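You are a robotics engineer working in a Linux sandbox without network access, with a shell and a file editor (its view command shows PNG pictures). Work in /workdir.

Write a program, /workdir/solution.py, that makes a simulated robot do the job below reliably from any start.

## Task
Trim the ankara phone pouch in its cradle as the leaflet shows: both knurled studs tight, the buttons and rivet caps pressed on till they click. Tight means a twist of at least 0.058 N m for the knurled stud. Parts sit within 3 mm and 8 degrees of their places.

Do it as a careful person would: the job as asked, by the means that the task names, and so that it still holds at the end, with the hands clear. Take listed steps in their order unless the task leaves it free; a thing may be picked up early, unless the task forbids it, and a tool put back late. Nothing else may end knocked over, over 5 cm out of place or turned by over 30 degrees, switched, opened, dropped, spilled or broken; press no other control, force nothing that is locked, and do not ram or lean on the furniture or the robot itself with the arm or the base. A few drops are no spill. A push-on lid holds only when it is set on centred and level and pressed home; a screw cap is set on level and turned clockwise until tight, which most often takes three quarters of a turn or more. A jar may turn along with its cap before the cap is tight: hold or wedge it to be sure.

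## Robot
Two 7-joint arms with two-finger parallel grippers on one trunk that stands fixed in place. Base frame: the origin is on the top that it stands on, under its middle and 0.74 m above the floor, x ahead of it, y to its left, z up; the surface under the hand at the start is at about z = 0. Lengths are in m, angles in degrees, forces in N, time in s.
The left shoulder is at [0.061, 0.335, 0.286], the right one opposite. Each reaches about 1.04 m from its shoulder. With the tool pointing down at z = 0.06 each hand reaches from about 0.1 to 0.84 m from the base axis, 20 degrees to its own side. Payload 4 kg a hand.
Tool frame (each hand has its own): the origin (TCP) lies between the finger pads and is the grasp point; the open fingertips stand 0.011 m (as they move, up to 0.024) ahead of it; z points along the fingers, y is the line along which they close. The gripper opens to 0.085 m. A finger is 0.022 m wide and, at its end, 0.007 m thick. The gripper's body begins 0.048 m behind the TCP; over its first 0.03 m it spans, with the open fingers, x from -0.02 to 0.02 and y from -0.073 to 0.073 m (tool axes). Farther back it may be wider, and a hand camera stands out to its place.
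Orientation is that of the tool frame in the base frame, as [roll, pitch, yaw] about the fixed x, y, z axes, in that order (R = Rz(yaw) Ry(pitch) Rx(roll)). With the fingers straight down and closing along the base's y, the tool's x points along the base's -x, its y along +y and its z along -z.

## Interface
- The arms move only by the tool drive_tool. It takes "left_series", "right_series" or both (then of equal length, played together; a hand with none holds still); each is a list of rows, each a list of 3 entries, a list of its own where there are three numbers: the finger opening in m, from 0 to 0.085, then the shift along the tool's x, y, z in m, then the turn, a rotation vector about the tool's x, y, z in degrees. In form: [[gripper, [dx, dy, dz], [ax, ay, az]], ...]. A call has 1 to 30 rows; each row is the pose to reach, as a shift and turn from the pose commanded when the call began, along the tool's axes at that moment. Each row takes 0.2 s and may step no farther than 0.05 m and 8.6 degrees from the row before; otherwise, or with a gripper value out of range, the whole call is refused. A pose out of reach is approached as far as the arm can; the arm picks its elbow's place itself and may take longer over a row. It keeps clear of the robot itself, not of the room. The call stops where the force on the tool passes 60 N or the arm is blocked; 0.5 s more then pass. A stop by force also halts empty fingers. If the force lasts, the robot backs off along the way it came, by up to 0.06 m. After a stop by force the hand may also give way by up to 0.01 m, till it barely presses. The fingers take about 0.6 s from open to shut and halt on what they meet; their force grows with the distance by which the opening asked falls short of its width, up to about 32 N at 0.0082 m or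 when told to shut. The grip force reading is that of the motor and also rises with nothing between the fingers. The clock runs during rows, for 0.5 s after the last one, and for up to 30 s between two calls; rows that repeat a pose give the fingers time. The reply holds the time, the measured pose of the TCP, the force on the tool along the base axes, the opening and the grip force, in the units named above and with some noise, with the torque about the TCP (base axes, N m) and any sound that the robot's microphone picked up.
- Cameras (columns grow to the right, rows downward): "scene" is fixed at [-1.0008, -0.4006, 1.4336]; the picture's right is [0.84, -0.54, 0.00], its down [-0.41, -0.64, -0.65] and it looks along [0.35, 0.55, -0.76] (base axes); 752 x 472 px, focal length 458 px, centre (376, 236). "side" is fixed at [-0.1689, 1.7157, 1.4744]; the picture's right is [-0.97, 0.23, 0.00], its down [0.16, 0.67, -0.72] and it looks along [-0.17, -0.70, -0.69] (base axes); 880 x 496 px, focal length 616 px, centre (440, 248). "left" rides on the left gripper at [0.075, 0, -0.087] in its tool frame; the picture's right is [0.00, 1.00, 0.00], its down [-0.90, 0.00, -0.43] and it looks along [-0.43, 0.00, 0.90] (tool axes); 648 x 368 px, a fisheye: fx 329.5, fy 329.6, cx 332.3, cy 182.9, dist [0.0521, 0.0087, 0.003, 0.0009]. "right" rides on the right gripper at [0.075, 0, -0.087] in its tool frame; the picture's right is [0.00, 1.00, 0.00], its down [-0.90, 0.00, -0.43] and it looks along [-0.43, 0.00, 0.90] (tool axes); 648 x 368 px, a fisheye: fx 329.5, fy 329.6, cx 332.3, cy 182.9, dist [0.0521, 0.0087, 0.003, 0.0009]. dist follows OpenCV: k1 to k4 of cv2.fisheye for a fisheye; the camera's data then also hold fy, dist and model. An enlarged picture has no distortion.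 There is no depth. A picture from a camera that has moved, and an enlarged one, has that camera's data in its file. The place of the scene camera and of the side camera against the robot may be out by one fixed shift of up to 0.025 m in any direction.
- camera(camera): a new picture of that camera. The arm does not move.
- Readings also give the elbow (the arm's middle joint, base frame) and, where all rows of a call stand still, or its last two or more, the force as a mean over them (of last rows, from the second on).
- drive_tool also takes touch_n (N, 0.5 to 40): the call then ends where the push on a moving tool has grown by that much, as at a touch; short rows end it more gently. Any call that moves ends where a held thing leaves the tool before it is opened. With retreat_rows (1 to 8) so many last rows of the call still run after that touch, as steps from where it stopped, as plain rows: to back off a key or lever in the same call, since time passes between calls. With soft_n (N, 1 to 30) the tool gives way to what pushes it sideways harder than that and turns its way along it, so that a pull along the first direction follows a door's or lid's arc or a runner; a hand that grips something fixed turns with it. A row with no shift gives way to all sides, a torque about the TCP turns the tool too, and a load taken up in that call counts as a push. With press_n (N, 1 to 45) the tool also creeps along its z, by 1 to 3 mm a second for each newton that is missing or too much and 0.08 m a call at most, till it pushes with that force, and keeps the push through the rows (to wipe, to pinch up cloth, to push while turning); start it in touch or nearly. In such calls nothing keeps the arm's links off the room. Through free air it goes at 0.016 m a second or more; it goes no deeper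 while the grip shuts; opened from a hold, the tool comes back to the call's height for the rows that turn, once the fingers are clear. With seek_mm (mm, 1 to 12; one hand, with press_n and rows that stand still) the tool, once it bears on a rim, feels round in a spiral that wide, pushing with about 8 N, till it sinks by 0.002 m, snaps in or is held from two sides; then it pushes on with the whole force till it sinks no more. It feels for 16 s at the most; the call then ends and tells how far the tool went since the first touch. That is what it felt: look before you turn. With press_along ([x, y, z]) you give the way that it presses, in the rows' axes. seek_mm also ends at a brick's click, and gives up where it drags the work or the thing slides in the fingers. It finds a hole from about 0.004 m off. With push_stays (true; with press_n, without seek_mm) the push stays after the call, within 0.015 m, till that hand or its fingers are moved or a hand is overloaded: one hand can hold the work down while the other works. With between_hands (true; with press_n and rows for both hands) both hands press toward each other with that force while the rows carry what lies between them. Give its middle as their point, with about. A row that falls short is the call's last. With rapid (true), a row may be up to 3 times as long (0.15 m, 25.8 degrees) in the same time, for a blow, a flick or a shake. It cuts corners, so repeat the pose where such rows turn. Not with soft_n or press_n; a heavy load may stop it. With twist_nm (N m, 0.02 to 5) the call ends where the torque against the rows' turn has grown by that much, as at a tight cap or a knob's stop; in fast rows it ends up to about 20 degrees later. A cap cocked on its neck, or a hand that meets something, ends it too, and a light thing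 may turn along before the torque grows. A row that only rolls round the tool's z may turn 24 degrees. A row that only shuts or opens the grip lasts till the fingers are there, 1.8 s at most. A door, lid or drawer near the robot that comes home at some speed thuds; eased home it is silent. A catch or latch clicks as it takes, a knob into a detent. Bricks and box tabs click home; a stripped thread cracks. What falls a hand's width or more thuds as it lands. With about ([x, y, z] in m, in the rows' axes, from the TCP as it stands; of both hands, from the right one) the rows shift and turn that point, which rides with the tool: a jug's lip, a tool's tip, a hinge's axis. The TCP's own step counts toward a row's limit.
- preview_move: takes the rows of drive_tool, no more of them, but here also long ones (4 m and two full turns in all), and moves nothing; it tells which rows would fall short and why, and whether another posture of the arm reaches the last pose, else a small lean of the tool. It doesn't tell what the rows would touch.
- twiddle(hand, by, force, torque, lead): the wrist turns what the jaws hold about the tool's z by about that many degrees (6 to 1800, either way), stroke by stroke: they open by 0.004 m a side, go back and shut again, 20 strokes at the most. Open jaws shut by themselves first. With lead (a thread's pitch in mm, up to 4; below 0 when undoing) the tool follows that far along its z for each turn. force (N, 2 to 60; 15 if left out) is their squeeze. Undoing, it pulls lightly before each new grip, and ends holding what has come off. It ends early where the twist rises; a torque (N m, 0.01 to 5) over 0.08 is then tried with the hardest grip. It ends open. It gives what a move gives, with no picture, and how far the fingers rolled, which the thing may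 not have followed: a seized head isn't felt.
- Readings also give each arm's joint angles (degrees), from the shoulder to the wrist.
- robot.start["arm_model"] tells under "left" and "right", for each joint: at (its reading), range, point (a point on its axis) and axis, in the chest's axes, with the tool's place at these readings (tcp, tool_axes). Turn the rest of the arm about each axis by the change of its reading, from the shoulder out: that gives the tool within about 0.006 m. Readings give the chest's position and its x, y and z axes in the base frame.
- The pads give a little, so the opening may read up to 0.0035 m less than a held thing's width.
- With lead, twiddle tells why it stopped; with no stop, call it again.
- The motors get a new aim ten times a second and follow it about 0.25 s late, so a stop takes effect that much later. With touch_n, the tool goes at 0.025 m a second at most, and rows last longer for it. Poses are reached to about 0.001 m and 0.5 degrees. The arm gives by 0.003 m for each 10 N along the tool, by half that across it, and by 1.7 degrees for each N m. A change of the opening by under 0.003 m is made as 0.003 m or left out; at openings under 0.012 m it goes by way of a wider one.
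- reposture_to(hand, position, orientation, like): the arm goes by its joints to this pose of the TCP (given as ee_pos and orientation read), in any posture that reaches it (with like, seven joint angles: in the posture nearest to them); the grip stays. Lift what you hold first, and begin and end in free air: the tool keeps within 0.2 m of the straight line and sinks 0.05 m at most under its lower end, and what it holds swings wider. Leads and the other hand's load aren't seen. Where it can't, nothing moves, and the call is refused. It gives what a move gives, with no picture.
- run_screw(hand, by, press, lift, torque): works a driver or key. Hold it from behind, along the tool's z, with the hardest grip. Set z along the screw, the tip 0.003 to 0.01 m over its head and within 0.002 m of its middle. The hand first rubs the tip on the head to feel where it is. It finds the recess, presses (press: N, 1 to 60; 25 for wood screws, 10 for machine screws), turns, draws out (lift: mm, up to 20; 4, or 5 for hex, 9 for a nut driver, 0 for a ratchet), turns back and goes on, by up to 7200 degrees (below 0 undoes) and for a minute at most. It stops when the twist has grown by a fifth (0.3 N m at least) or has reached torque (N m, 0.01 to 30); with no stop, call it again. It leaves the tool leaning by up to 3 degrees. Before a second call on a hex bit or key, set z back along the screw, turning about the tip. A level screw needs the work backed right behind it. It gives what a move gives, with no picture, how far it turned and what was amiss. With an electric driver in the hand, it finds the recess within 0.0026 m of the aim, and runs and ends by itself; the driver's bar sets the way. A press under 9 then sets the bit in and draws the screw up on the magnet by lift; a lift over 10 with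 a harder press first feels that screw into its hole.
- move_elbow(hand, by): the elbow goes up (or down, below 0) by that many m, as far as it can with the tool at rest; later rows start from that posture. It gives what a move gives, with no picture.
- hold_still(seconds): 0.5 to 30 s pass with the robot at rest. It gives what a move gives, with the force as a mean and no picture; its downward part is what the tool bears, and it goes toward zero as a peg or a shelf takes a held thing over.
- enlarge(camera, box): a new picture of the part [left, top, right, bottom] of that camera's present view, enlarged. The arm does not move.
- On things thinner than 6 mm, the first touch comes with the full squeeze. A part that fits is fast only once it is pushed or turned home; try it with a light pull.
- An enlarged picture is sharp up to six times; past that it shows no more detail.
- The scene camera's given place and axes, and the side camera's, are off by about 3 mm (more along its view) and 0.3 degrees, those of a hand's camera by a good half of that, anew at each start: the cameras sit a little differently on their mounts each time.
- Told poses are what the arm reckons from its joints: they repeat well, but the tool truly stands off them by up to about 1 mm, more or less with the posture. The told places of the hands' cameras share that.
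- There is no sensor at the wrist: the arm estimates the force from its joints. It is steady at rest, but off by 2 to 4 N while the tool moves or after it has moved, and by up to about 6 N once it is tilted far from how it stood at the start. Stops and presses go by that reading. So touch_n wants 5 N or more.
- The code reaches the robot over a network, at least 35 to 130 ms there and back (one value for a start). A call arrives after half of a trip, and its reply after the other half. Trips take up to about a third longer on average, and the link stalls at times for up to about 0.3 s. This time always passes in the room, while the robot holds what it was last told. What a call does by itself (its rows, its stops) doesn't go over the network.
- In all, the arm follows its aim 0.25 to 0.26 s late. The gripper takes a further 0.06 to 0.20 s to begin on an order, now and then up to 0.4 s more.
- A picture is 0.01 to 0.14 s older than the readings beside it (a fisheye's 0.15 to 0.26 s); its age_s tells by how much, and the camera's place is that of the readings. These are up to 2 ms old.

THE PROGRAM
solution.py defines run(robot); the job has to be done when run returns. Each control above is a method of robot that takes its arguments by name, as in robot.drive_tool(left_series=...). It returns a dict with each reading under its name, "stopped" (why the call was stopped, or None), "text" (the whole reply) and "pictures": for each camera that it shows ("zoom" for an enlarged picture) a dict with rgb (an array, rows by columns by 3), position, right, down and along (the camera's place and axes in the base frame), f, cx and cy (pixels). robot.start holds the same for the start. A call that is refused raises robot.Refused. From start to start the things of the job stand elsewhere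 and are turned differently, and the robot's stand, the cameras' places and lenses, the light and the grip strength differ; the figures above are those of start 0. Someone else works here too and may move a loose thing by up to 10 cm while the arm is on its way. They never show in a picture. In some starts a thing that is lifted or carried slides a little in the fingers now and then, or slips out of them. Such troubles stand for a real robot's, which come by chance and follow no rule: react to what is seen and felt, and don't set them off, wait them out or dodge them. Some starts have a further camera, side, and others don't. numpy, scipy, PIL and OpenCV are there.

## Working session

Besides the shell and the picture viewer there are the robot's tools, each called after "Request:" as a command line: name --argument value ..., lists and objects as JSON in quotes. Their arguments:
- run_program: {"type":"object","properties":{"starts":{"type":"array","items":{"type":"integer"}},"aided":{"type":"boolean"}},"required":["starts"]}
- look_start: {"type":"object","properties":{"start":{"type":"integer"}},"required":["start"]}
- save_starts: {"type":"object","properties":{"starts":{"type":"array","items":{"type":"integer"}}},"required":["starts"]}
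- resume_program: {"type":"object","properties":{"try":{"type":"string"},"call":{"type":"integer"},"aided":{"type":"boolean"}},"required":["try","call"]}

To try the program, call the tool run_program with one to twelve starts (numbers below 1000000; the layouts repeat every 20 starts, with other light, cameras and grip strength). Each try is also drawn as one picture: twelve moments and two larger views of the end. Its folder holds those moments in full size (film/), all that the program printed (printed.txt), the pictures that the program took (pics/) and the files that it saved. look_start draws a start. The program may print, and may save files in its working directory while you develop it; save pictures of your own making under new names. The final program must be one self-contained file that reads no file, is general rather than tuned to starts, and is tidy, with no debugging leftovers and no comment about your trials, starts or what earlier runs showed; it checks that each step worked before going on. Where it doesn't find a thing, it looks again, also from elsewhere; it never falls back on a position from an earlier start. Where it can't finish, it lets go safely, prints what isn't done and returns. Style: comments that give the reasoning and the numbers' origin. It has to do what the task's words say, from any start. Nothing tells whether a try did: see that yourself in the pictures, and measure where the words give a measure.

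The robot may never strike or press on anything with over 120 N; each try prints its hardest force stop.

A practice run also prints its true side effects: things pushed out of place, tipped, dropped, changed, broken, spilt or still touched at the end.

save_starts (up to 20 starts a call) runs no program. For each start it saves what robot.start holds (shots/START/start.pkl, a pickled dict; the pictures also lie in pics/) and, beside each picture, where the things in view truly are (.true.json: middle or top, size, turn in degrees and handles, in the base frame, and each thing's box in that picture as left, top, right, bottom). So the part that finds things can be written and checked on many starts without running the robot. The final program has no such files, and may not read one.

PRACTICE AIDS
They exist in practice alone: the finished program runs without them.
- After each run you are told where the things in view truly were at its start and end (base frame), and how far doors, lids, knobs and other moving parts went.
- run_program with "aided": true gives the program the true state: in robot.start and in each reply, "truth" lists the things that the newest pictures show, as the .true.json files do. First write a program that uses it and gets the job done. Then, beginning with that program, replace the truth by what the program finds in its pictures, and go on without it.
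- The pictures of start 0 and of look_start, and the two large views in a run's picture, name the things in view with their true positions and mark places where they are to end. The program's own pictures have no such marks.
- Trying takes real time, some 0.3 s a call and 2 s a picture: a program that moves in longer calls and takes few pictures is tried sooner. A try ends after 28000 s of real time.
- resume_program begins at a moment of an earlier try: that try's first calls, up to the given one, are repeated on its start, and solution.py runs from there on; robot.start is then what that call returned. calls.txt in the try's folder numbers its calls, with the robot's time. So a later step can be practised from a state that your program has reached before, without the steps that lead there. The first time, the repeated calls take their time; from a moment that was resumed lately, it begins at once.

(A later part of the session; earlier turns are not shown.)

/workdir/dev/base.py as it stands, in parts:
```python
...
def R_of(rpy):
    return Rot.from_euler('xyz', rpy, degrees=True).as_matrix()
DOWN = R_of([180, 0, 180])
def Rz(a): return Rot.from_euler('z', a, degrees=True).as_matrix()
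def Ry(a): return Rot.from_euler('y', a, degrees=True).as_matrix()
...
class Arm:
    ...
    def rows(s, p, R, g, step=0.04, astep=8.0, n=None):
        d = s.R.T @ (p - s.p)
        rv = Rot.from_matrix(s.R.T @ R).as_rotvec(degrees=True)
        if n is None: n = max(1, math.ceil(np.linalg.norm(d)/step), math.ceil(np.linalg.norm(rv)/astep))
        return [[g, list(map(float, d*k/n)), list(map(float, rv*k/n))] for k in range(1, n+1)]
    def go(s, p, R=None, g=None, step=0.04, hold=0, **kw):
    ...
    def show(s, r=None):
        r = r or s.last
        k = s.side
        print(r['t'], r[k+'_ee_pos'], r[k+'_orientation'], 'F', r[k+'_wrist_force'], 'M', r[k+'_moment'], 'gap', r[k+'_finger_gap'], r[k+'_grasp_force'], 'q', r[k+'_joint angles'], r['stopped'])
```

View /workdir/view/a.png

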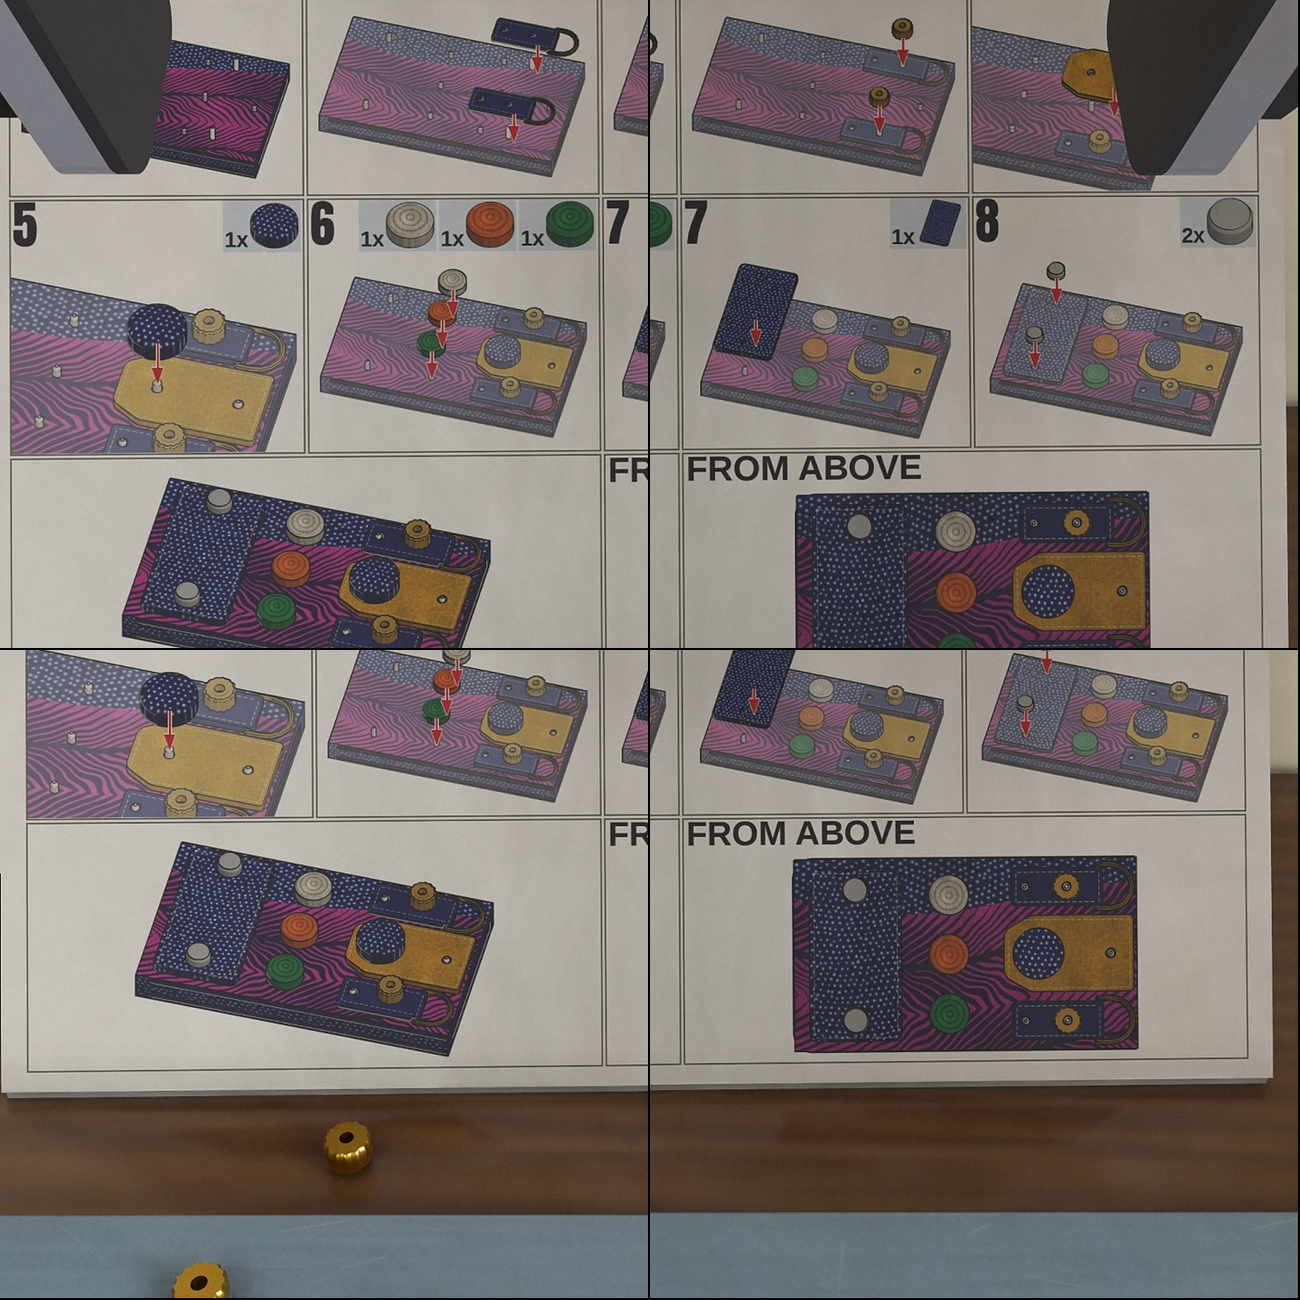

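View /workdir/view/b.png

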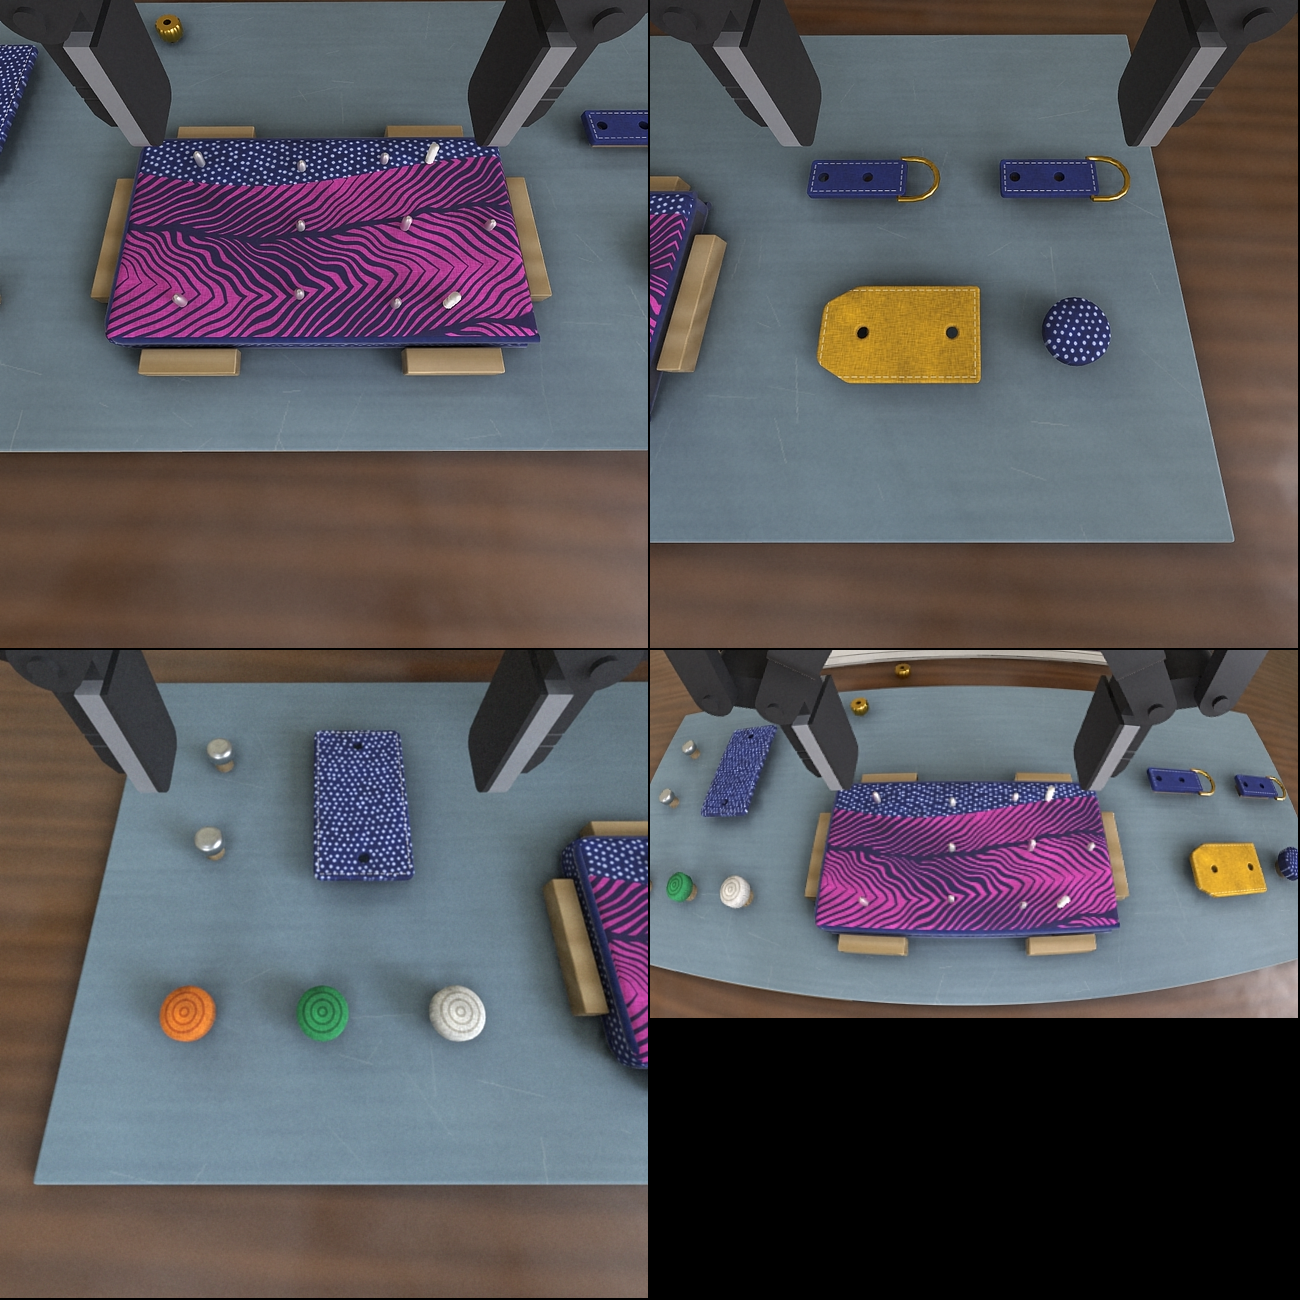

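```bash
cd /workdir
cat dev/base.py > solution.py; cat >> solution.py <<'EOF'

LOG=[]
def run(robot):
    L, Rr = Arm(robot,'left'), Arm(robot,'right')
    def zoom(a, tag, c, w):
        r = robot.enlarge(camera=a.side, box=[c[0]-w/2,c[1]-w/2,c[0]+w/2,c[1]+w/2])
        r2 = {k:v for k,v in r.items()}
        LOG.append((tag, r2, a.last))
        return r
    def aim(a, target, R, dist):
        # put target on camera's optical axis at dist
        cam = np.array([0.075,0,-0.087]); al = np.array([-0.431,0,0.902])
        return a.go(np.array(target) - R@(cam+al*dist), R, hold=2)
    L.go([0.35,0.62,0.3])
    Rr.go([0.33,0.10,0.25])
    P=[0.302,0.15,0.03]
    for yaw in [0,-90,-180]:
        aim(Rr,P,Rz(yaw)@DOWN,0.20); Rr.show()
        print(zoom(Rr,f'pouch{yaw}',(332,183),300).keys())
        for dy in [0.05,-0.05]:
            aim(Rr,np.add(P,[0,dy,0]),Rz(yaw)@DOWN,0.16); Rr.show()
            zoom(Rr,f'pouch{yaw}_{dy}',(332,183),220)
    # low oblique views from the robot's side
    Rr.go([0.33,0.10,0.15],Rz(-90)@DOWN)
    Rr.go([0.33,0.10,0.15],DOWN)
    for name,t in [('strap',[0.362,-0.024,0.019]),('tab',[0.287,-0.041,0.019]),('big',[0.287,-0.115,0.023]),('stud',[0.439,0.242,0.015]),('white',[0.272,0.305,0.022])]:
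        aim(Rr,t,DOWN,0.16); Rr.show()
        zoom(Rr,name,(332,183),160 if name in('strap','tab') else 108)
    for name,t in [('stud',[0.439,0.242,0.015]),('posts',[0.267,0.11,0.03]),('pins',[0.267,0.18,0.03]),('strap',[0.362,-0.024,0.019]),('tab',[0.287,-0.041,0.019]),('big',[0.287,-0.115,0.023])]:
        aim(Rr,t,Ry(-40)@DOWN,0.21); Rr.show()
        zoom(Rr,name+'_low',(332,183),108)
    Rr.go([0.33,-0.25,0.2],DOWN)
    for g in [0.085,0.05,0.02,0.0]:
        Rr.go(Rr.p,g=g,hold=4); Rr.show()
        zoom(Rr,f'fing{g}',(332,240),300 if g>0.03 else 130)
    for name,t in [('band',[0.377,0.34,0.019]),('cap',[0.407,0.415,0.021])]:
        aim(L,t,DOWN,0.16); L.show()
        zoom(L,name,(332,183),220 if name=='band' else 108)
    for name,t in [('cap',[0.407,0.415,0.021]),('band',[0.377,0.34,0.019])]:
        aim(L,t,Rz(-90)@Ry(-40)@DOWN,0.21); L.show()
        zoom(L,name+'_low',(332,183),108 if name=='cap' else 160)
    L.go([0.35,0.4,0.15],DOWN)
    for t in [[0.272,0.305,0.04],[0.272,0.36,0.04],[0.272,0.415,0.04],[0.222,0.355,0.04],[0.218,0.258,0.055]]:
        for lean in [0,8,15]:
            r=robot.preview_move(left_series=L.rows(np.array(t),Ry(lean)@DOWN,0.05,n=1))
            print(t,lean,r['text'][:600], [k for k in r if 'left_' not in k and 'right_' not in k])
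    pickle.dump(LOG,open('log.pkl','wb'))
EOF
```

```text
(no output)
```

Request:
run_program --starts '[0]'

```text
start 0: the program crashed; ended at 55 s after 47 calls; force stops 0; side effects: none; picture: runs/003_start0/film.png
truly, at the start (base frame, m): dotted pocket band middle [0.377, 0.34, 0.019], turned -90.0 degrees; yellow closing tab middle [0.287, -0.041, 0.019], turned -90.0 degrees; strap loop middle [0.362, -0.024, 0.019], turned -90.0 degrees; strap loop middle [0.362, -0.119, 0.019], turned -90.0 degrees; knurled stud middle [0.439, 0.242, 0.015], turned -71.0 degrees; knurled stud middle [0.499, 0.212, 0.006], turned 173.0 degrees; rivet cap middle [0.407, 0.415, 0.021], turned -90.0 degrees; rivet cap middle [0.352, 0.415, 0.021], turned -90.0 degrees; large button middle [0.287, -0.115, 0.023], turned -90.0 degrees; green covered button middle [0.272, 0.36, 0.022], turned -90.0 degrees; orange covered button middle [0.272, 0.415, 0.022], turned -90.0 degrees; white covered button middle [0.272, 0.305, 0.022], turned -90.0 degrees; stiffened phone pouch middle [0.302, 0.15, 0.025], turned -90.0 degrees; pouch work board middle [0.342, 0.15, 0.01], turned -90.0 degrees; pouch leaflet middle [0.624, 0.129, 0.133], turned -89.0 degrees; folded green pouch middle [0.26, 0.75, 0.009], turned -86.0 degrees
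truly, at the end (base frame, m): dotted pocket band middle [0.377, 0.34, 0.019], turned -90.0 degrees; yellow closing tab middle [0.287, -0.041, 0.019], turned -90.0 degrees; strap loop middle [0.362, -0.024, 0.019], turned -90.0 degrees; strap loop middle [0.362, -0.119, 0.019], turned -90.0 degrees; knurled stud middle [0.439, 0.242, 0.015], turned -71.0 degrees; knurled stud middle [0.499, 0.212, 0.006], turned 173.0 degrees; rivet cap middle [0.407, 0.415, 0.021], turned -90.0 degrees; rivet cap middle [0.352, 0.415, 0.021], turned -90.0 degrees; large button middle [0.287, -0.115, 0.023], turned -90.0 degrees; green covered button middle [0.272, 0.36, 0.022], turned -90.0 degrees; orange covered button middle [0.272, 0.415, 0.022], turned -90.0 degrees; white covered button middle [0.272, 0.305, 0.022], turned -90.0 degrees; stiffened phone pouch middle [0.302, 0.15, 0.025], turned -90.0 degrees; pouch work board middle [0.342, 0.15, 0.01], turned -90.0 degrees; folded green pouch middle [0.26, 0.75, 0.009], turned -86.0 degrees; folded orange pouch middle [0.16, 0.715, 0.009], turned -96.0 degrees
 -0.0415, 0.0767] [179.9, 0.0, -179.9] F [1.0, 0.8, -2.2] M [-0.1, 0.23, -0.08] gap 0.0852 0.1 q [50.0, 29.2, -1.0, 119.0, 0.9, 31.7, 128.3] None
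31.8 [0.2926, -0.1147, 0.08] [179.9, 0.0, -179.9] F [0.8, 0.3, -0.4] M [-0.01, 0.02, -0.12] gap 0.0852 0.0 q [41.8, 24.3, -1.0, 128.5, 0.8, 27.1, 136.7] None
34.9 [0.445, 0.2422, 0.0727] [180.0, 0.0, 180.0] F [-0.3, -0.2, -3.3] M [-0.05, -0.19, -0.05] gap 0.0852 0.0 q [56.3, 65.9, 1.5, 37.9, -1.4, 76.1, 124.6] None
36.9 [0.2784, 0.3045, 0.0797] [179.9, 0.0, 180.0] F [1.2, 0.8, -1.5] M [-0.12, 0.17, -0.01] gap 0.0852 0.0 q [71.7, 61.8, 2.3, 45.7, -2.1, 72.4, 110.1] None
38.9 [0.3615, 0.242, 0.0835] [179.8, 40.0, 179.7] F [-0.9, 0.9, 0.1] M [-0.01, -0.06, -0.05] gap 0.0852 0.2 q [94.2, 57.1, 28.0, 76.9, 23.5, 43.8, 83.8] None
42.1 [0.1893, 0.11, 0.0987] [179.8, 40.0, 179.8] F [1.0, 1.0, -0.6] M [0.05, 0.11, -0.09] gap 0.0852 0.0 q [107.4, 41.5, 12.7, 106.8, 44.4, 47.7, 47.4] None
43.5 [0.1897, 0.1797, 0.0984] [179.9, 40.0, 179.8] F [0.5, 1.0, -0.2] M [-0.04, 0.12, -0.14] gap 0.0852 0.0 q [103.6, 47.1, 9.9, 92.1, 41.2, 54.4, 54.7] None
45.7 [0.2841, -0.024, 0.0876] [179.8, 40.0, 179.8] F [-0.1, 0.4, -1.2] M [-0.05, -0.05, 0.0] gap 0.0852 0.0 q [106.6, 37.1, 29.3, 133.7, 72.0, 23.6, 27.1] None
47.2 [0.2092, -0.0414, 0.0872] [179.9, 40.0, 179.8] F [0.3, 1.5, -0.9] M [0.09, -0.12, -0.06] gap 0.0852 0.1 q [115.8, 35.4, 21.8, 136.0, 61.5, 31.4, 23.7] None
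48.6 [0.2095, -0.0927, 0.0907] [179.8, 40.0, 179.8] F [-0.5, 0.8, -0.6] M [-0.07, -0.1, 0.01] gap 0.0852 0.0 q [112.2, 32.5, 14.3, 144.9, 72.9, 33.4, 8.3] None
54.6 [0.2233, -0.1076, 0.1042] [-179.8, 35.3, 179.9] F [-0.7, 1.8, -0.7] M [-0.21, -0.08, -0.17] gap 0.0852 0.0 q [45.1, 64.1, -85.7, 144.9, 73.6, 101.8, -6.2] None
Traceback (most recent call last):
  File "solution.py", line 73, in run
    zoom(Rr,f'fing{g}',(332,240),300 if g>0.03 else 130)
    ~~~~^^^^^^^^^^^^^^^^^^^^^^^^^^^^^^^^^^^^^^^^^^^^^^^^
  File "solution.py", line 44, in zoom
    r = robot.enlarge(camera=a.side, box=[c[0]-w/2,c[1]-w/2,c[0]+w/2,c[1]+w/2])
Refused: 390.0 is not a number from 0 to 368
```

```bash
cd /workdir; cat > dev/mont.py <<'EOF'
import sys,glob
from PIL import Image, ImageDraw
def mont(files,out,cols=3,size=None,rot=180):
    ims=[Image.open(f).convert('RGB').rotate(rot) for f in files]
    if size: ims=[i.resize((size,int(i.height*size/i.width)),Image.LANCZOS) for i in ims]
    w=max(i.width for i in ims);h=max(i.height for i in ims)
    W=Image.new('RGB',(w*cols,h*((len(ims)+cols-1)//cols)))
    for k,(i,f) in enumerate(zip(ims,files)):
        ImageDraw.Draw(i).text((4,4),f.split('/')[-1],fill=(255,255,0))
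        W.paste(i,((k%cols)*w,(k//cols)*h))
    W.save(out)
if __name__=='__main__':
    run=sys.argv[1]; cols=int(sys.argv[2]); size=int(sys.argv[3])
    d=glob.glob(f'runs/{run}*')[0]
    files=[sorted(glob.glob(f'{d}/pics/{int(n):03d}_*.png'))[0] for n in sys.argv[4:]]
    mont(files,'view/a.png',cols,size)
EOF
ls runs/003_start0/pics/*.png | xargs -n1 basename | tr '\n' ' '; head -12 runs/003_start0/printed.txt | cut -c1-200
```

```text
000_left.png 000_right.png 000_scene.png 000_side.png 005_zoom.png 007_zoom.png 009_zoom.png 012_zoom.png 014_zoom.png 016_zoom.png 019_zoom.png 021_zoom.png 023_zoom.png 028_zoom.png 031_zoom.png 033_zoom.png 035_zoom.png 038_zoom.png 040_zoom.png 043_zoom.png 045_zoom.png 047_zoom.png 050_zoom.png 052_zoom.png 5.0 [0.2908, 0.1499, 0.1234] [-180.0, 0.0, -180.0] F [1.8, 0.2, -2.8] M [0.02, 0.28, 0.04] gap 0.0852 0.0 q [62.7, 40.2, -2.4, 83.6, 1.9, 56.3, 114.4] None
dict_keys(['stopped', 'text', '1.91 times; it has an f, cx and cy of its own', 'pictures'])
6.5 [0.3078, 0.2001, 0.0872] [-180.0, 0.0, -179.9] F [-0.8, -1.3, -1.2] M [0.14, -0.16, -0.13] gap 0.0852 0.1 q [63.4, 49.1, -2.7, 72.6, 2.4, 58.4, 113.6] None
8.1 [0.3079, 0.0999, 0.0872] [-180.0, 0.0, -179.9] F [-0.1, 1.3, -3.0] M [-0.15, 0.02, -0.07] gap 0.0852 0.0 q [58.1, 39.4, -2.8, 93.7, 2.5, 46.9, 118.1] None
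11.5 [0.302, 0.1609, 0.1237] [179.9, 0.0, 90.2] F [0.7, 1.4, -1.8] M [-0.2, 0.04, -0.04] gap 0.0852 0.1 q [76.0, 42.8, 22.0, 80.8, -17.1, 59.7, 39.5] None
dict_keys(['stopped', 'text', '1.91 times; it has an f, cx and cy of its own', 'pictures'])
12.9 [0.3021, 0.1942, 0.0874] [-180.0, 0.0, 90.2] F [0.4, 0.8, -2.8] M [-0.1, 0.13, -0.13] gap 0.0852 0.0 q [75.9, 48.9, 20.7, 75.4, -18.1, 58.9, 37.8] None
14.6 [0.3015, 0.094, 0.0874] [179.9, 0.0, 90.2] F [1.4, 1.5, -1.9] M [-0.15, 0.18, 0.02] gap 0.0852 0.0 q [73.7, 39.4, 21.2, 96.2, -18.1, 47.8, 45.5] None
18.0 [0.3127, 0.1497, 0.123] [180.0, 0.0, 0.0] F [1.2, 0.8, -1.5] M [-0.13, 0.08, -0.05] gap 0.0852 0.1 q [86.6, 47.0, 45.1, 82.6, -34.9, 64.9, -35.7] None
dict_keys(['stopped', 'text', '1.91 times; it has an f, cx and cy of its own', 'pictures'])
19.4 [0.2956, 0.1997, 0.0874] [180.0, 0.0, 0.0] F [-0.1, 0.6, -2.0] M [-0.11, 0.0, 0.06] gap 0.0852 0.1 q [87.6, 53.9, 43.9, 75.2, -37.9, 65.6, -40.2] None
21.1 [0.2958, 0.0994, 0.0872] [180.0, 0.0, 0.0] F [0.2, -0.3, -1.7] M [0.1, 0.08, -0.04] gap 0.0852 0.0 q [88.2, 44.8, 44.6, 96.3, -37.2, 54.7, -29.5] None
```

```bash
cd /workdir; python3 dev/mont.py 003 3 648 5 7 9 28 31 35 43 45 47
```

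```text
(no output)
```

View /workdir/view/a.png

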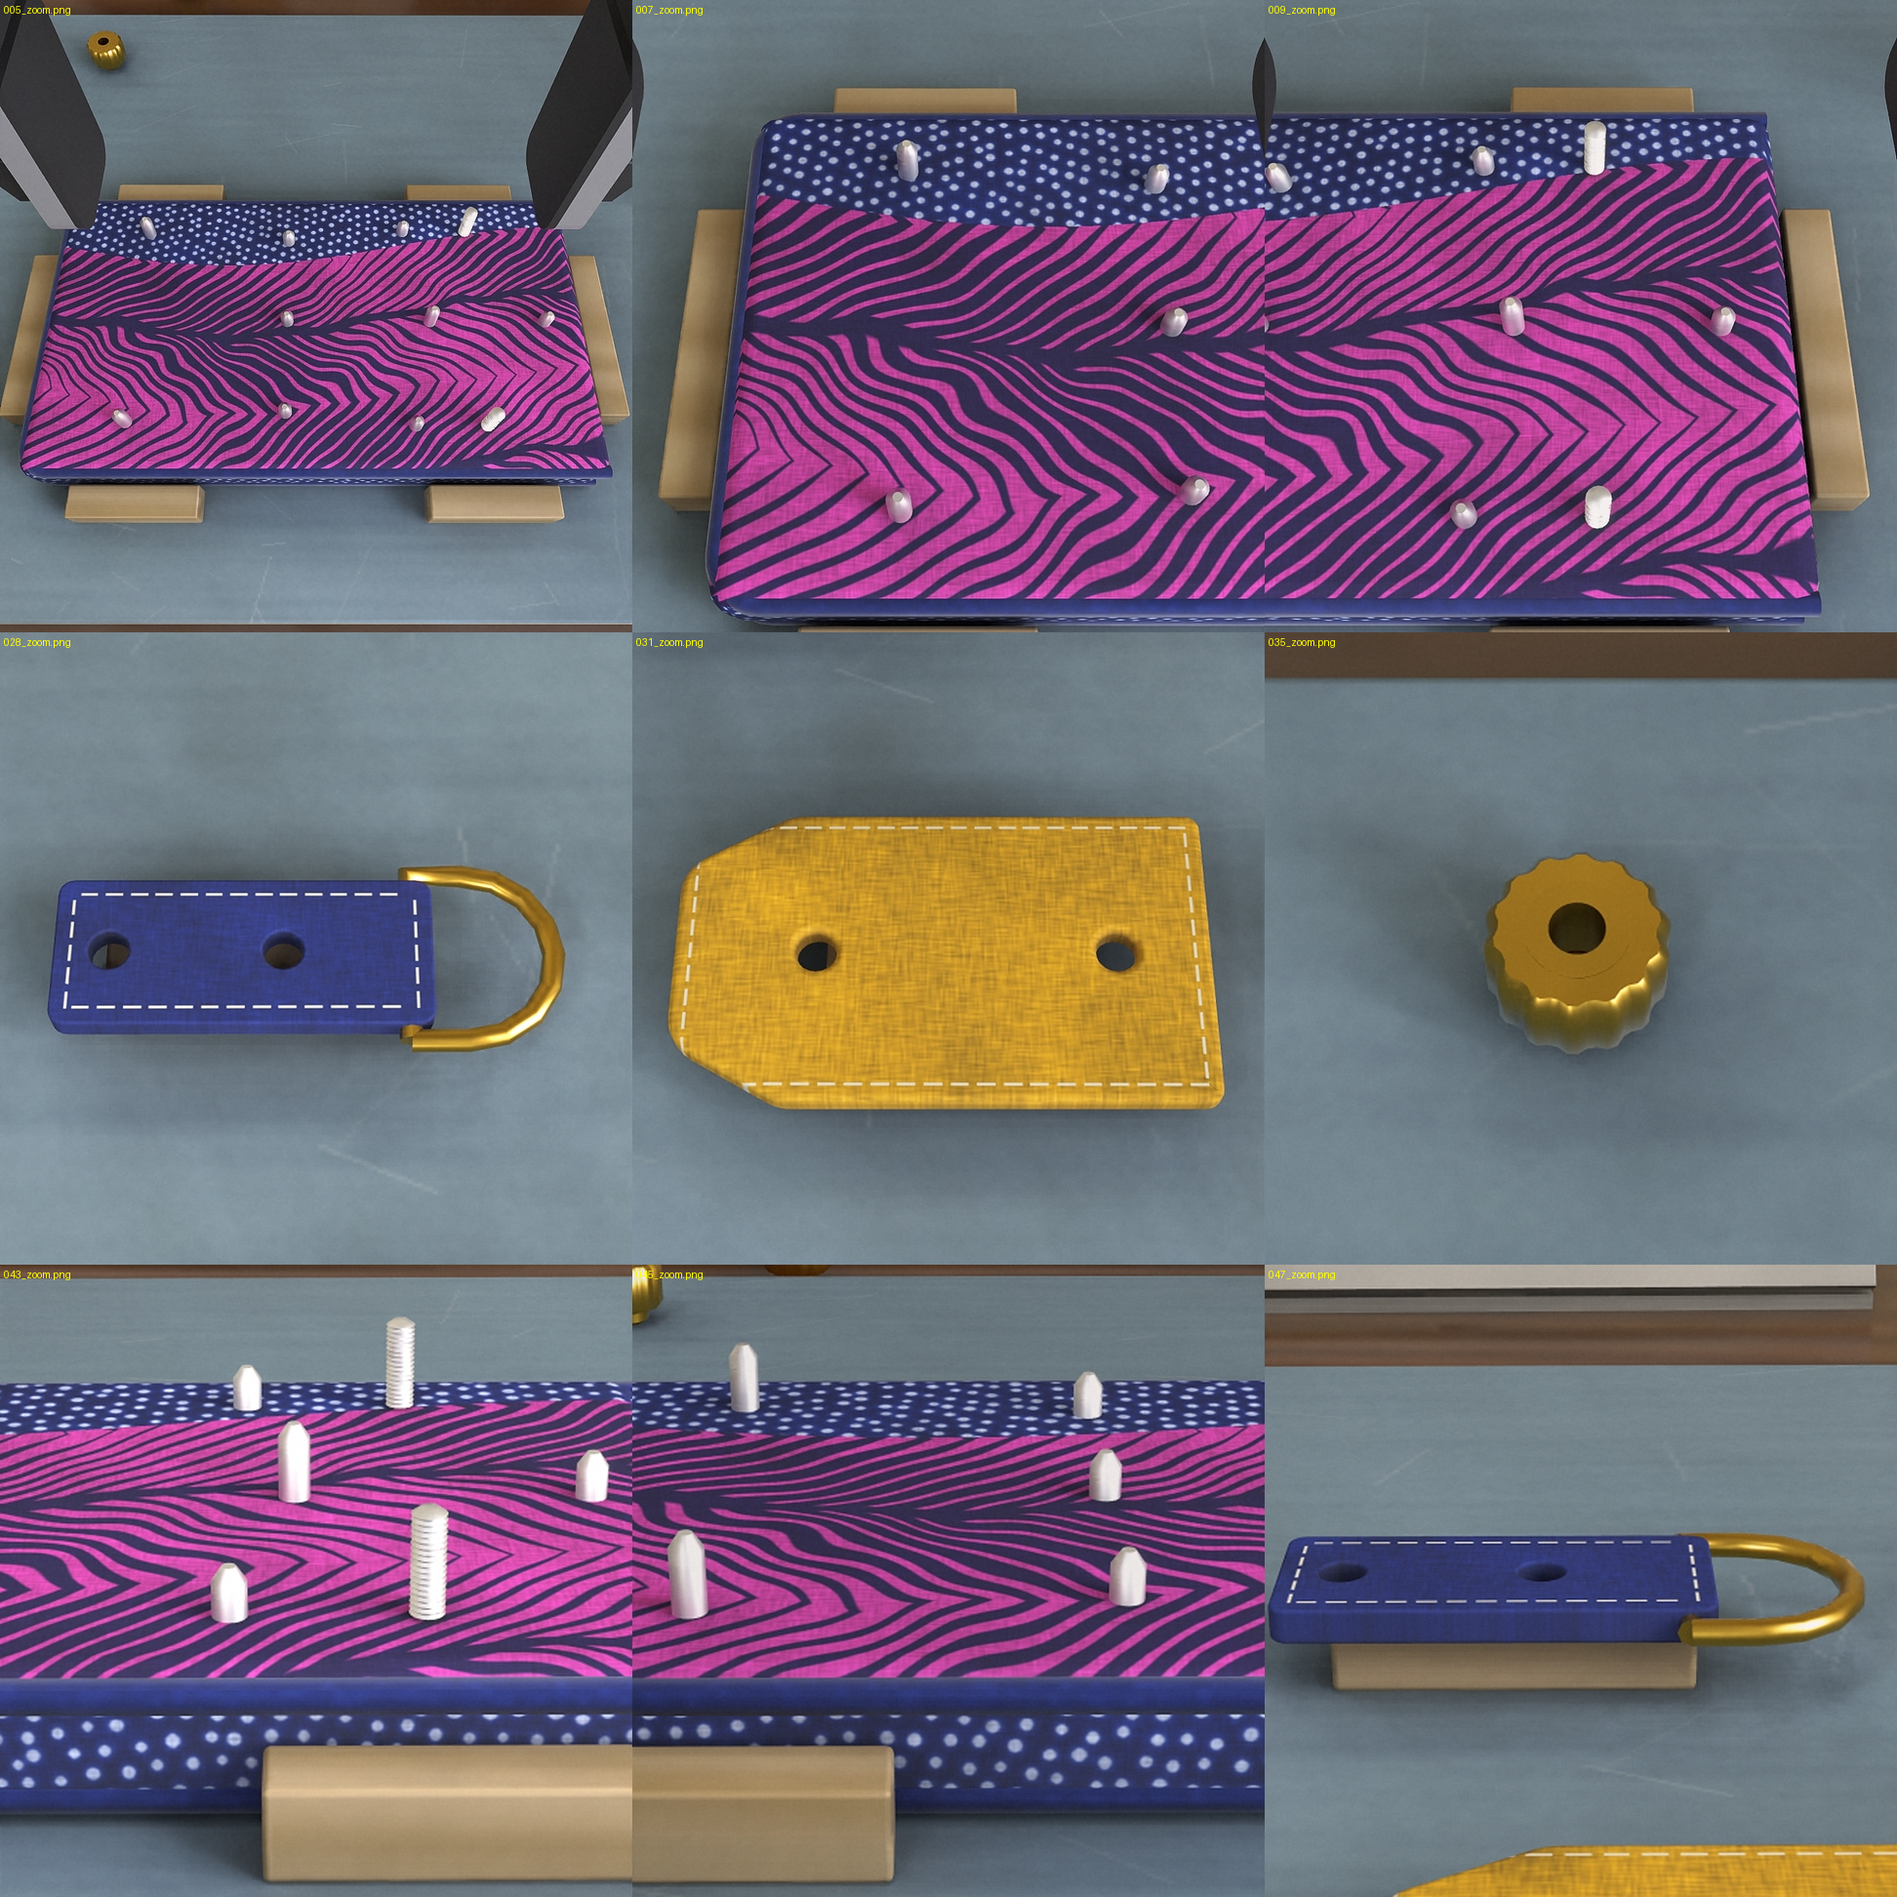

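```bash
cd /workdir; cat > dev/ba.py <<'EOF'
import sys,json,pickle,glob
sys.path.insert(0,'dev')
from base import *
from scipy.optimize import least_squares
np.set_printoptions(precision=4,suppress=True,linewidth=160)
for i in range(4):
    s=pickle.load(open(f'shots/{i}/start.pkl','rb'))
    for k in ['left','right']:
        R=R_of(s[k+'_orientation']);c=s['pictures'][k]
        print(i,k,R.T@(c['position']-s[k+'_ee_pos']),R.T@c['along'],R.T@c['right'],c['f'],c['cx'],c['cy'],c['dist'])
def load(n,run='runs/003_start0'):
    j=json.load(open(f'{run}/pics/{n:03d}_zoom.json'));j['rgb']=cv2.imread(f'{run}/pics/{n:03d}_zoom.png')[...,::-1].copy()
    j['C']=np.array([j['right'],j['down'],j['along']]).T;j['p']=np.array(j['position']);return j
def corr(v,x):
    return v['p']+v['C']@x[:3], v['C']@Rot.from_rotvec(x[3:6]).as_matrix()
def hit(v,uv,z,x=np.zeros(6),tilt=(0,0)):
    p,C=corr(v,x);d=np.c_[(uv[:,0]-v['cx'])/v['f'],(uv[:,1]-v['cy'])/v['f'],np.ones(len(uv))]@C.T
    n=np.array([tilt[0],tilt[1],1]);o=np.array([0.302,0.15,z])
    return p+d*(((o-p)@n)/(d@n))[:,None]
def proj(v,P,x=np.zeros(6)):
    p,C=corr(v,x);q=(P-p)@C
    return np.stack([v['cx']+v['f']*q[...,0]/q[...,2],v['cy']+v['f']*q[...,1]/q[...,2]],-1)
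def ortho(v,c,half,z,res,x=np.zeros(6)):
    n0,n1=int(2*half[0]/res),int(2*half[1]/res)
    X,Y=np.meshgrid(c[0]+half[0]-res*(np.arange(n0)),c[1]+half[1]-res*np.arange(n1),indexing='ij')
    uv=proj(v,np.stack([X,Y,np.full_like(X,z)],-1),x).astype(np.float32)
    return cv2.remap(v['rgb'],uv[...,0],uv[...,1],cv2.INTER_CUBIC),uv
if __name__=='__main__':
    V=[load(n) for n in [5,7,9,12,14,16,19,21,23]]
    print([(v['f'],v['cx'],v['cy']) for v in V[:2]])
    sift=cv2.SIFT_create();F=[]
    for v in V:
        o,uv=ortho(v,(0.302,0.15),(0.048,0.088),0.028,0.0002)
        g=o[...,0];k,d=sift.detectAndCompute(g,None)
        pt=np.array([q.pt for q in k],np.float32)
        pix=np.stack([cv2.remap(uv[...,a],pt[None,:,0],pt[None,:,1],cv2.INTER_LINEAR)[0] for a in (0,1)],1)
        F.append((pt,d,pix.astype(float)))
    M=[]
    for a in range(9):
        for b in range(a+1,9):
            m=cv2.BFMatcher().knnMatch(F[a][1],F[b][1],k=2)
            m=[q[0] for q in m if q[0].distance<0.6*q[1].distance and np.linalg.norm(F[a][0][q[0].queryIdx]-F[b][0][q[0].trainIdx])<40]
            if len(m)>10: M.append((a,b,F[a][2][[q.queryIdx for q in m]],F[b][2][[q.trainIdx for q in m]]))
    print(len(M),[len(m[2]) for m in M])
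    zdir=V[0]['C'].T@[0,0,1];xdir=V[0]['C'].T@[-1,0,0];ydir=V[0]['C'].T@[0,1,0]
    def X(t): return np.r_[t[0]*xdir+t[1]*ydir,t[2:5]]
    for off in [0,0.5,-0.5]:
        def res(t):
            return np.concatenate([(hit(V[a],pa+off,t[5],X(t),t[6:8])-hit(V[b],pb+off,t[5],X(t),t[6:8]))[:,:2].ravel() for a,b,pa,pb in M])*1000
        s=least_squares(res,[0,0,0,0,0,0.028,0,0],loss='soft_l1',f_scale=0.1,x_scale=0.001)
        t=s.x;print(off,t[:2]*1000,np.degrees(t[2:5]),t[5],np.degrees(t[6:]),np.median(abs(s.fun)))
        if off==0:
            np.save('dev/x003.npy',X(t))
            for a,b,pa,pb in M: print(a,b,np.median((hit(V[a],pa,t[5],X(t),t[6:8])-hit(V[b],pb,t[5],X(t),t[6:8]))[:,:2],0)*1000,end=' | ')
            print()
EOF
python3 dev/ba.py
```

```text
0 left [ 0.0736  0.0009 -0.0856] [-0.4312 -0.0004  0.9023] [-0.0001  1.      0.0003] 329.5 332.3 182.9 [0.0521 0.0087 0.003  0.0009]
0 right [ 0.0753  0.0002 -0.088 ] [-0.4306  0.0001  0.9025] [0.0006 1.     0.0001] 329.5 332.3 182.9 [0.0521 0.0087 0.003  0.0009]
1 left [ 0.0752 -0.0012 -0.0861] [-0.429  -0.0021  0.9033] [-0.0008  1.      0.002 ] 329.5 332.3 182.9 [0.0521 0.0087 0.003  0.0009]
1 right [ 0.0747  0.0003 -0.088 ] [-0.4293 -0.0016  0.9032] [-0.0009  1.      0.0013] 329.5 332.3 182.9 [0.0521 0.0087 0.003  0.0009]
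2 left [ 0.0748  0.0012 -0.0865] [-0.4308 -0.0015  0.9024] [-0.0006  1.      0.0013] 329.5 332.3 182.9 [0.0521 0.0087 0.003  0.0009]
2 right [ 0.0757 -0.     -0.0877] [-0.431  -0.0008  0.9024] [-0.0007  1.      0.0005] 329.5 332.3 182.9 [0.0521 0.0087 0.003  0.0009]
3 left [ 0.0748 -0.0011 -0.0863] [-0.4302 -0.0023  0.9027] [-0.0003  1.      0.0023] 329.5 332.3 182.9 [0.0521 0.0087 0.003  0.0009]
3 right [ 0.0743  0.     -0.088 ] [-0.43   -0.0009  0.9029] [0.0007 1.     0.0013] 329.5 332.3 182.9 [0.0521 0.0087 0.003  0.0009]
[(628.7, 324.5, 323.6), (909.9, 324.6, 323.4)]
36 [652, 580, 935, 643, 501, 904, 463, 426, 105, 537, 624, 56, 695, 640, 58, 375, 216, 544, 402, 41, 562, 840, 604, 885, 620, 394, 205, 660, 587, 221, 429, 15, 588, 638, 548, 28]
0 [-0.8903  0.583 ] [ 0.0951 -0.1486 -0.0076] 0.02710642458886837 [ 0.0061 -0.051 ] 0.10151588284142143
0 1 [0.1619 0.1307] | 0 2 [0.0936 0.1064] | 0 3 [ 0.1314 -0.0078] | 0 4 [-0.0779  0.1627] | 0 5 [-0.0126  0.4375] | 0 6 [0.0973 0.0668] | 0 7 [-0.0065  0.0744] | 0 8 [-0.0382  0.0249] | 1 2 [-0.0156  0.0552] | 1 3 [-0.0446 -0.0894] | 1 4 [-0.2486  0.0346] | 1 5 [-0.1893  0.3192] | 1 6 [-0.0703 -0.0468] | 1 7 [-0.1847 -0.0705] | 1 8 [-0.1841 -0.0095] | 2 3 [ 0.0426 -0.188 ] | 2 4 [-0.1755  0.0154] | 2 5 [-0.0882  0.3406] | 2 6 [ 0.0225 -0.0772] | 2 7 [-0.1234 -0.0777] | 2 8 [-0.1056 -0.0792] | 3 4 [-0.2115  0.1309] | 3 5 [-0.1865  0.5195] | 3 6 [-0.0336  0.0745] | 3 7 [-0.1541  0.0203] | 3 8 [-0.1673  0.1183] | 4 5 [0.0196 0.2797] | 4 6 [ 0.1742 -0.0817] | 4 7 [ 0.0757 -0.1133] | 4 8 [ 0.0239 -0.0754] | 5 6 [ 0.1387 -0.4081] | 5 7 [ 0.0288 -0.3555] | 5 8 [-0.0053 -0.4195] | 6 7 [-0.1257 -0.0315] | 6 8 [-0.1251  0.005 ] | 7 8 [-0.1214  0.0228] | 
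0.5 [-1.0037  0.6964] [ 0.1772 -0.22   -0.01  ] 0.027009914188273712 [ 0.0278 -0.0569] 0.10554491404279887
-0.5 [-0.7691  0.4675] [ 0.0117 -0.0765 -0.0056] 0.027196938505183364 [-0.0137 -0.0462] 0.10109125259047391
```

```bash
cd /workdir; cat > dev/pins.py <<'EOF'
import sys
sys.path.insert(0,'dev')
import io,contextlib
with contextlib.redirect_stdout(io.StringIO()):
    from ba import *
from scipy.optimize import minimize
x=np.load('dev/x003.npy')
V=[load(n) for n in [5,7,9,12,14,16,19,21,23,43,45]]
Z=0.0271
P=[(-58,34,10),(-58,-34,10),(-9,30,6),(-9,0,6),(-9,-30,6),(31,35,6),(31,-35,6),(53,35,13),(53,-35,13),(38,0,10),(76,0,6)]
for v in V:
    im=v['rgb'].astype(np.float32); v['g']=cv2.GaussianBlur(im[...,1],(0,0),0.7)
ang=np.linspace(0,2*np.pi,32,endpoint=False);ring=np.c_[np.cos(ang),np.sin(ang),0*ang]
def hull(v,c,h,post):
    c=np.array([c[0],c[1],Z])
    prof=[(0.002,0),(0.002,h-0.0008),(0.0012,h)] if post else [(0.002,0),(0.002,h-0.0025),(0.0009,h)]
    uv=proj(v,np.concatenate([c+ring*r+[0,0,z] for r,z in prof]),x).astype(np.float32)
    H=cv2.convexHull(uv)[:,0]
    d=np.roll(H,-1,0)-H;l=np.linalg.norm(d,axis=1);s=np.r_[0,np.cumsum(l)]
    t=np.linspace(0,s[-1],80,endpoint=False);i=np.searchsorted(s,t,'right')-1
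    return H[i]+d[i]*((t-s[i])/l[i])[:,None], np.c_[d[i,1],-d[i,0]]/l[i,None]
def samp(g,p): return cv2.remap(g,p[None,:,0].astype(np.float32),p[None,:,1].astype(np.float32),cv2.INTER_LINEAR)[0]
def score(t,post,k):
    s=0
    for v in V:
        p,n=hull(v,t[:2]/1000,t[2]/1000,post)
        if p.min()<5 or p.max()>640: continue
        s+=np.mean(np.sqrt(np.clip(samp(v['g'],p-k*n)-samp(v['g'],p+k*n),0,80)))
    return -s
out=[]
for u,w,h in P:
    t=np.array([302+w+.0,150-u,h]);post=h>12
    for k in (4,2,1):
        t=minimize(score,t,args=(post,k),method='Nelder-Mead',options=dict(initial_simplex=np.vstack([t,t+np.eye(3)*k*0.4]),xatol=0.01,fatol=0.001)).x
    print('u %.2f v %.2f h %.2f'%(150-t[1],t[0]-302,t[2]));out.append((t,post))
ims=[]
for v in [V[2],V[9]]:
    im=v['rgb'].copy()
    for t,post in out:
        p,n=hull(v,t[:2]/1000,t[2]/1000,post)
        for q in p[::3]:
            if 0<q.min() and q.max()<647: im[int(round(q[1])),int(round(q[0]))]=(0,255,0)
    ims.append(im)
cv2.imwrite('view/a.png',np.hstack(ims)[::-1,::-1,::-1])
# part orthos with 5mm ticks
def tick(o,res):
    o=o.copy();st=int(round(0.005/res))
    c0,c1=o.shape[0]//2,o.shape[1]//2
    for i in range(c0%st,o.shape[0],st):
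        for j in range(c1%st,o.shape[1],st): o[max(i-1,0):i+1,max(j-1,0):j+1]=(255,0,0)
    return o
a=tick(ortho(load(28),(0.362,-0.024),(0.025,0.04),0.021,0.0001,x)[0],0.0001)
b=tick(ortho(load(31),(0.287,-0.041),(0.025,0.04),0.021,0.0001,x)[0],0.0001)
c=tick(ortho(load(33),(0.287,-0.115),(0.025,0.02),0.028,0.0001,x)[0],0.0001)
d=tick(ortho(load(38),(0.272,0.305),(0.025,0.02),0.027,0.0001,x)[0],0.0001)
e=tick(ortho(load(35),(0.439,0.242),(0.025,0.02),0.021,0.0001,x)[0],0.0001)
f=cv2.resize(load(40)['rgb'][::-1,::-1],(500,500))[:,50:450]
g=cv2.resize(load(50)['rgb'][::-1,::-1],(800,800))[150:650]
h=cv2.resize(load(52)['rgb'][::-1,::-1],(800,800))[150:650]
cv2.imwrite('view/b.png',np.vstack([np.hstack([a,b]),np.hstack([c,d,e,f]),np.hstack([g,h])])[...,::-1])
EOF
python3 dev/pins.py
```

```text
u -58.40 v 33.62 h 9.70
u -58.39 v -34.40 h 9.62
u -9.36 v 30.64 h 6.22
u -9.36 v -0.38 h 6.16
u -9.37 v -31.41 h 6.14
u 30.64 v 34.61 h 6.12
u 30.57 v -35.44 h 6.12
u 52.63 v 34.66 h 12.98
u 52.55 v -35.25 h 12.98
u 37.59 v -0.39 h 10.20
u 75.59 v -0.50 h 6.27
```

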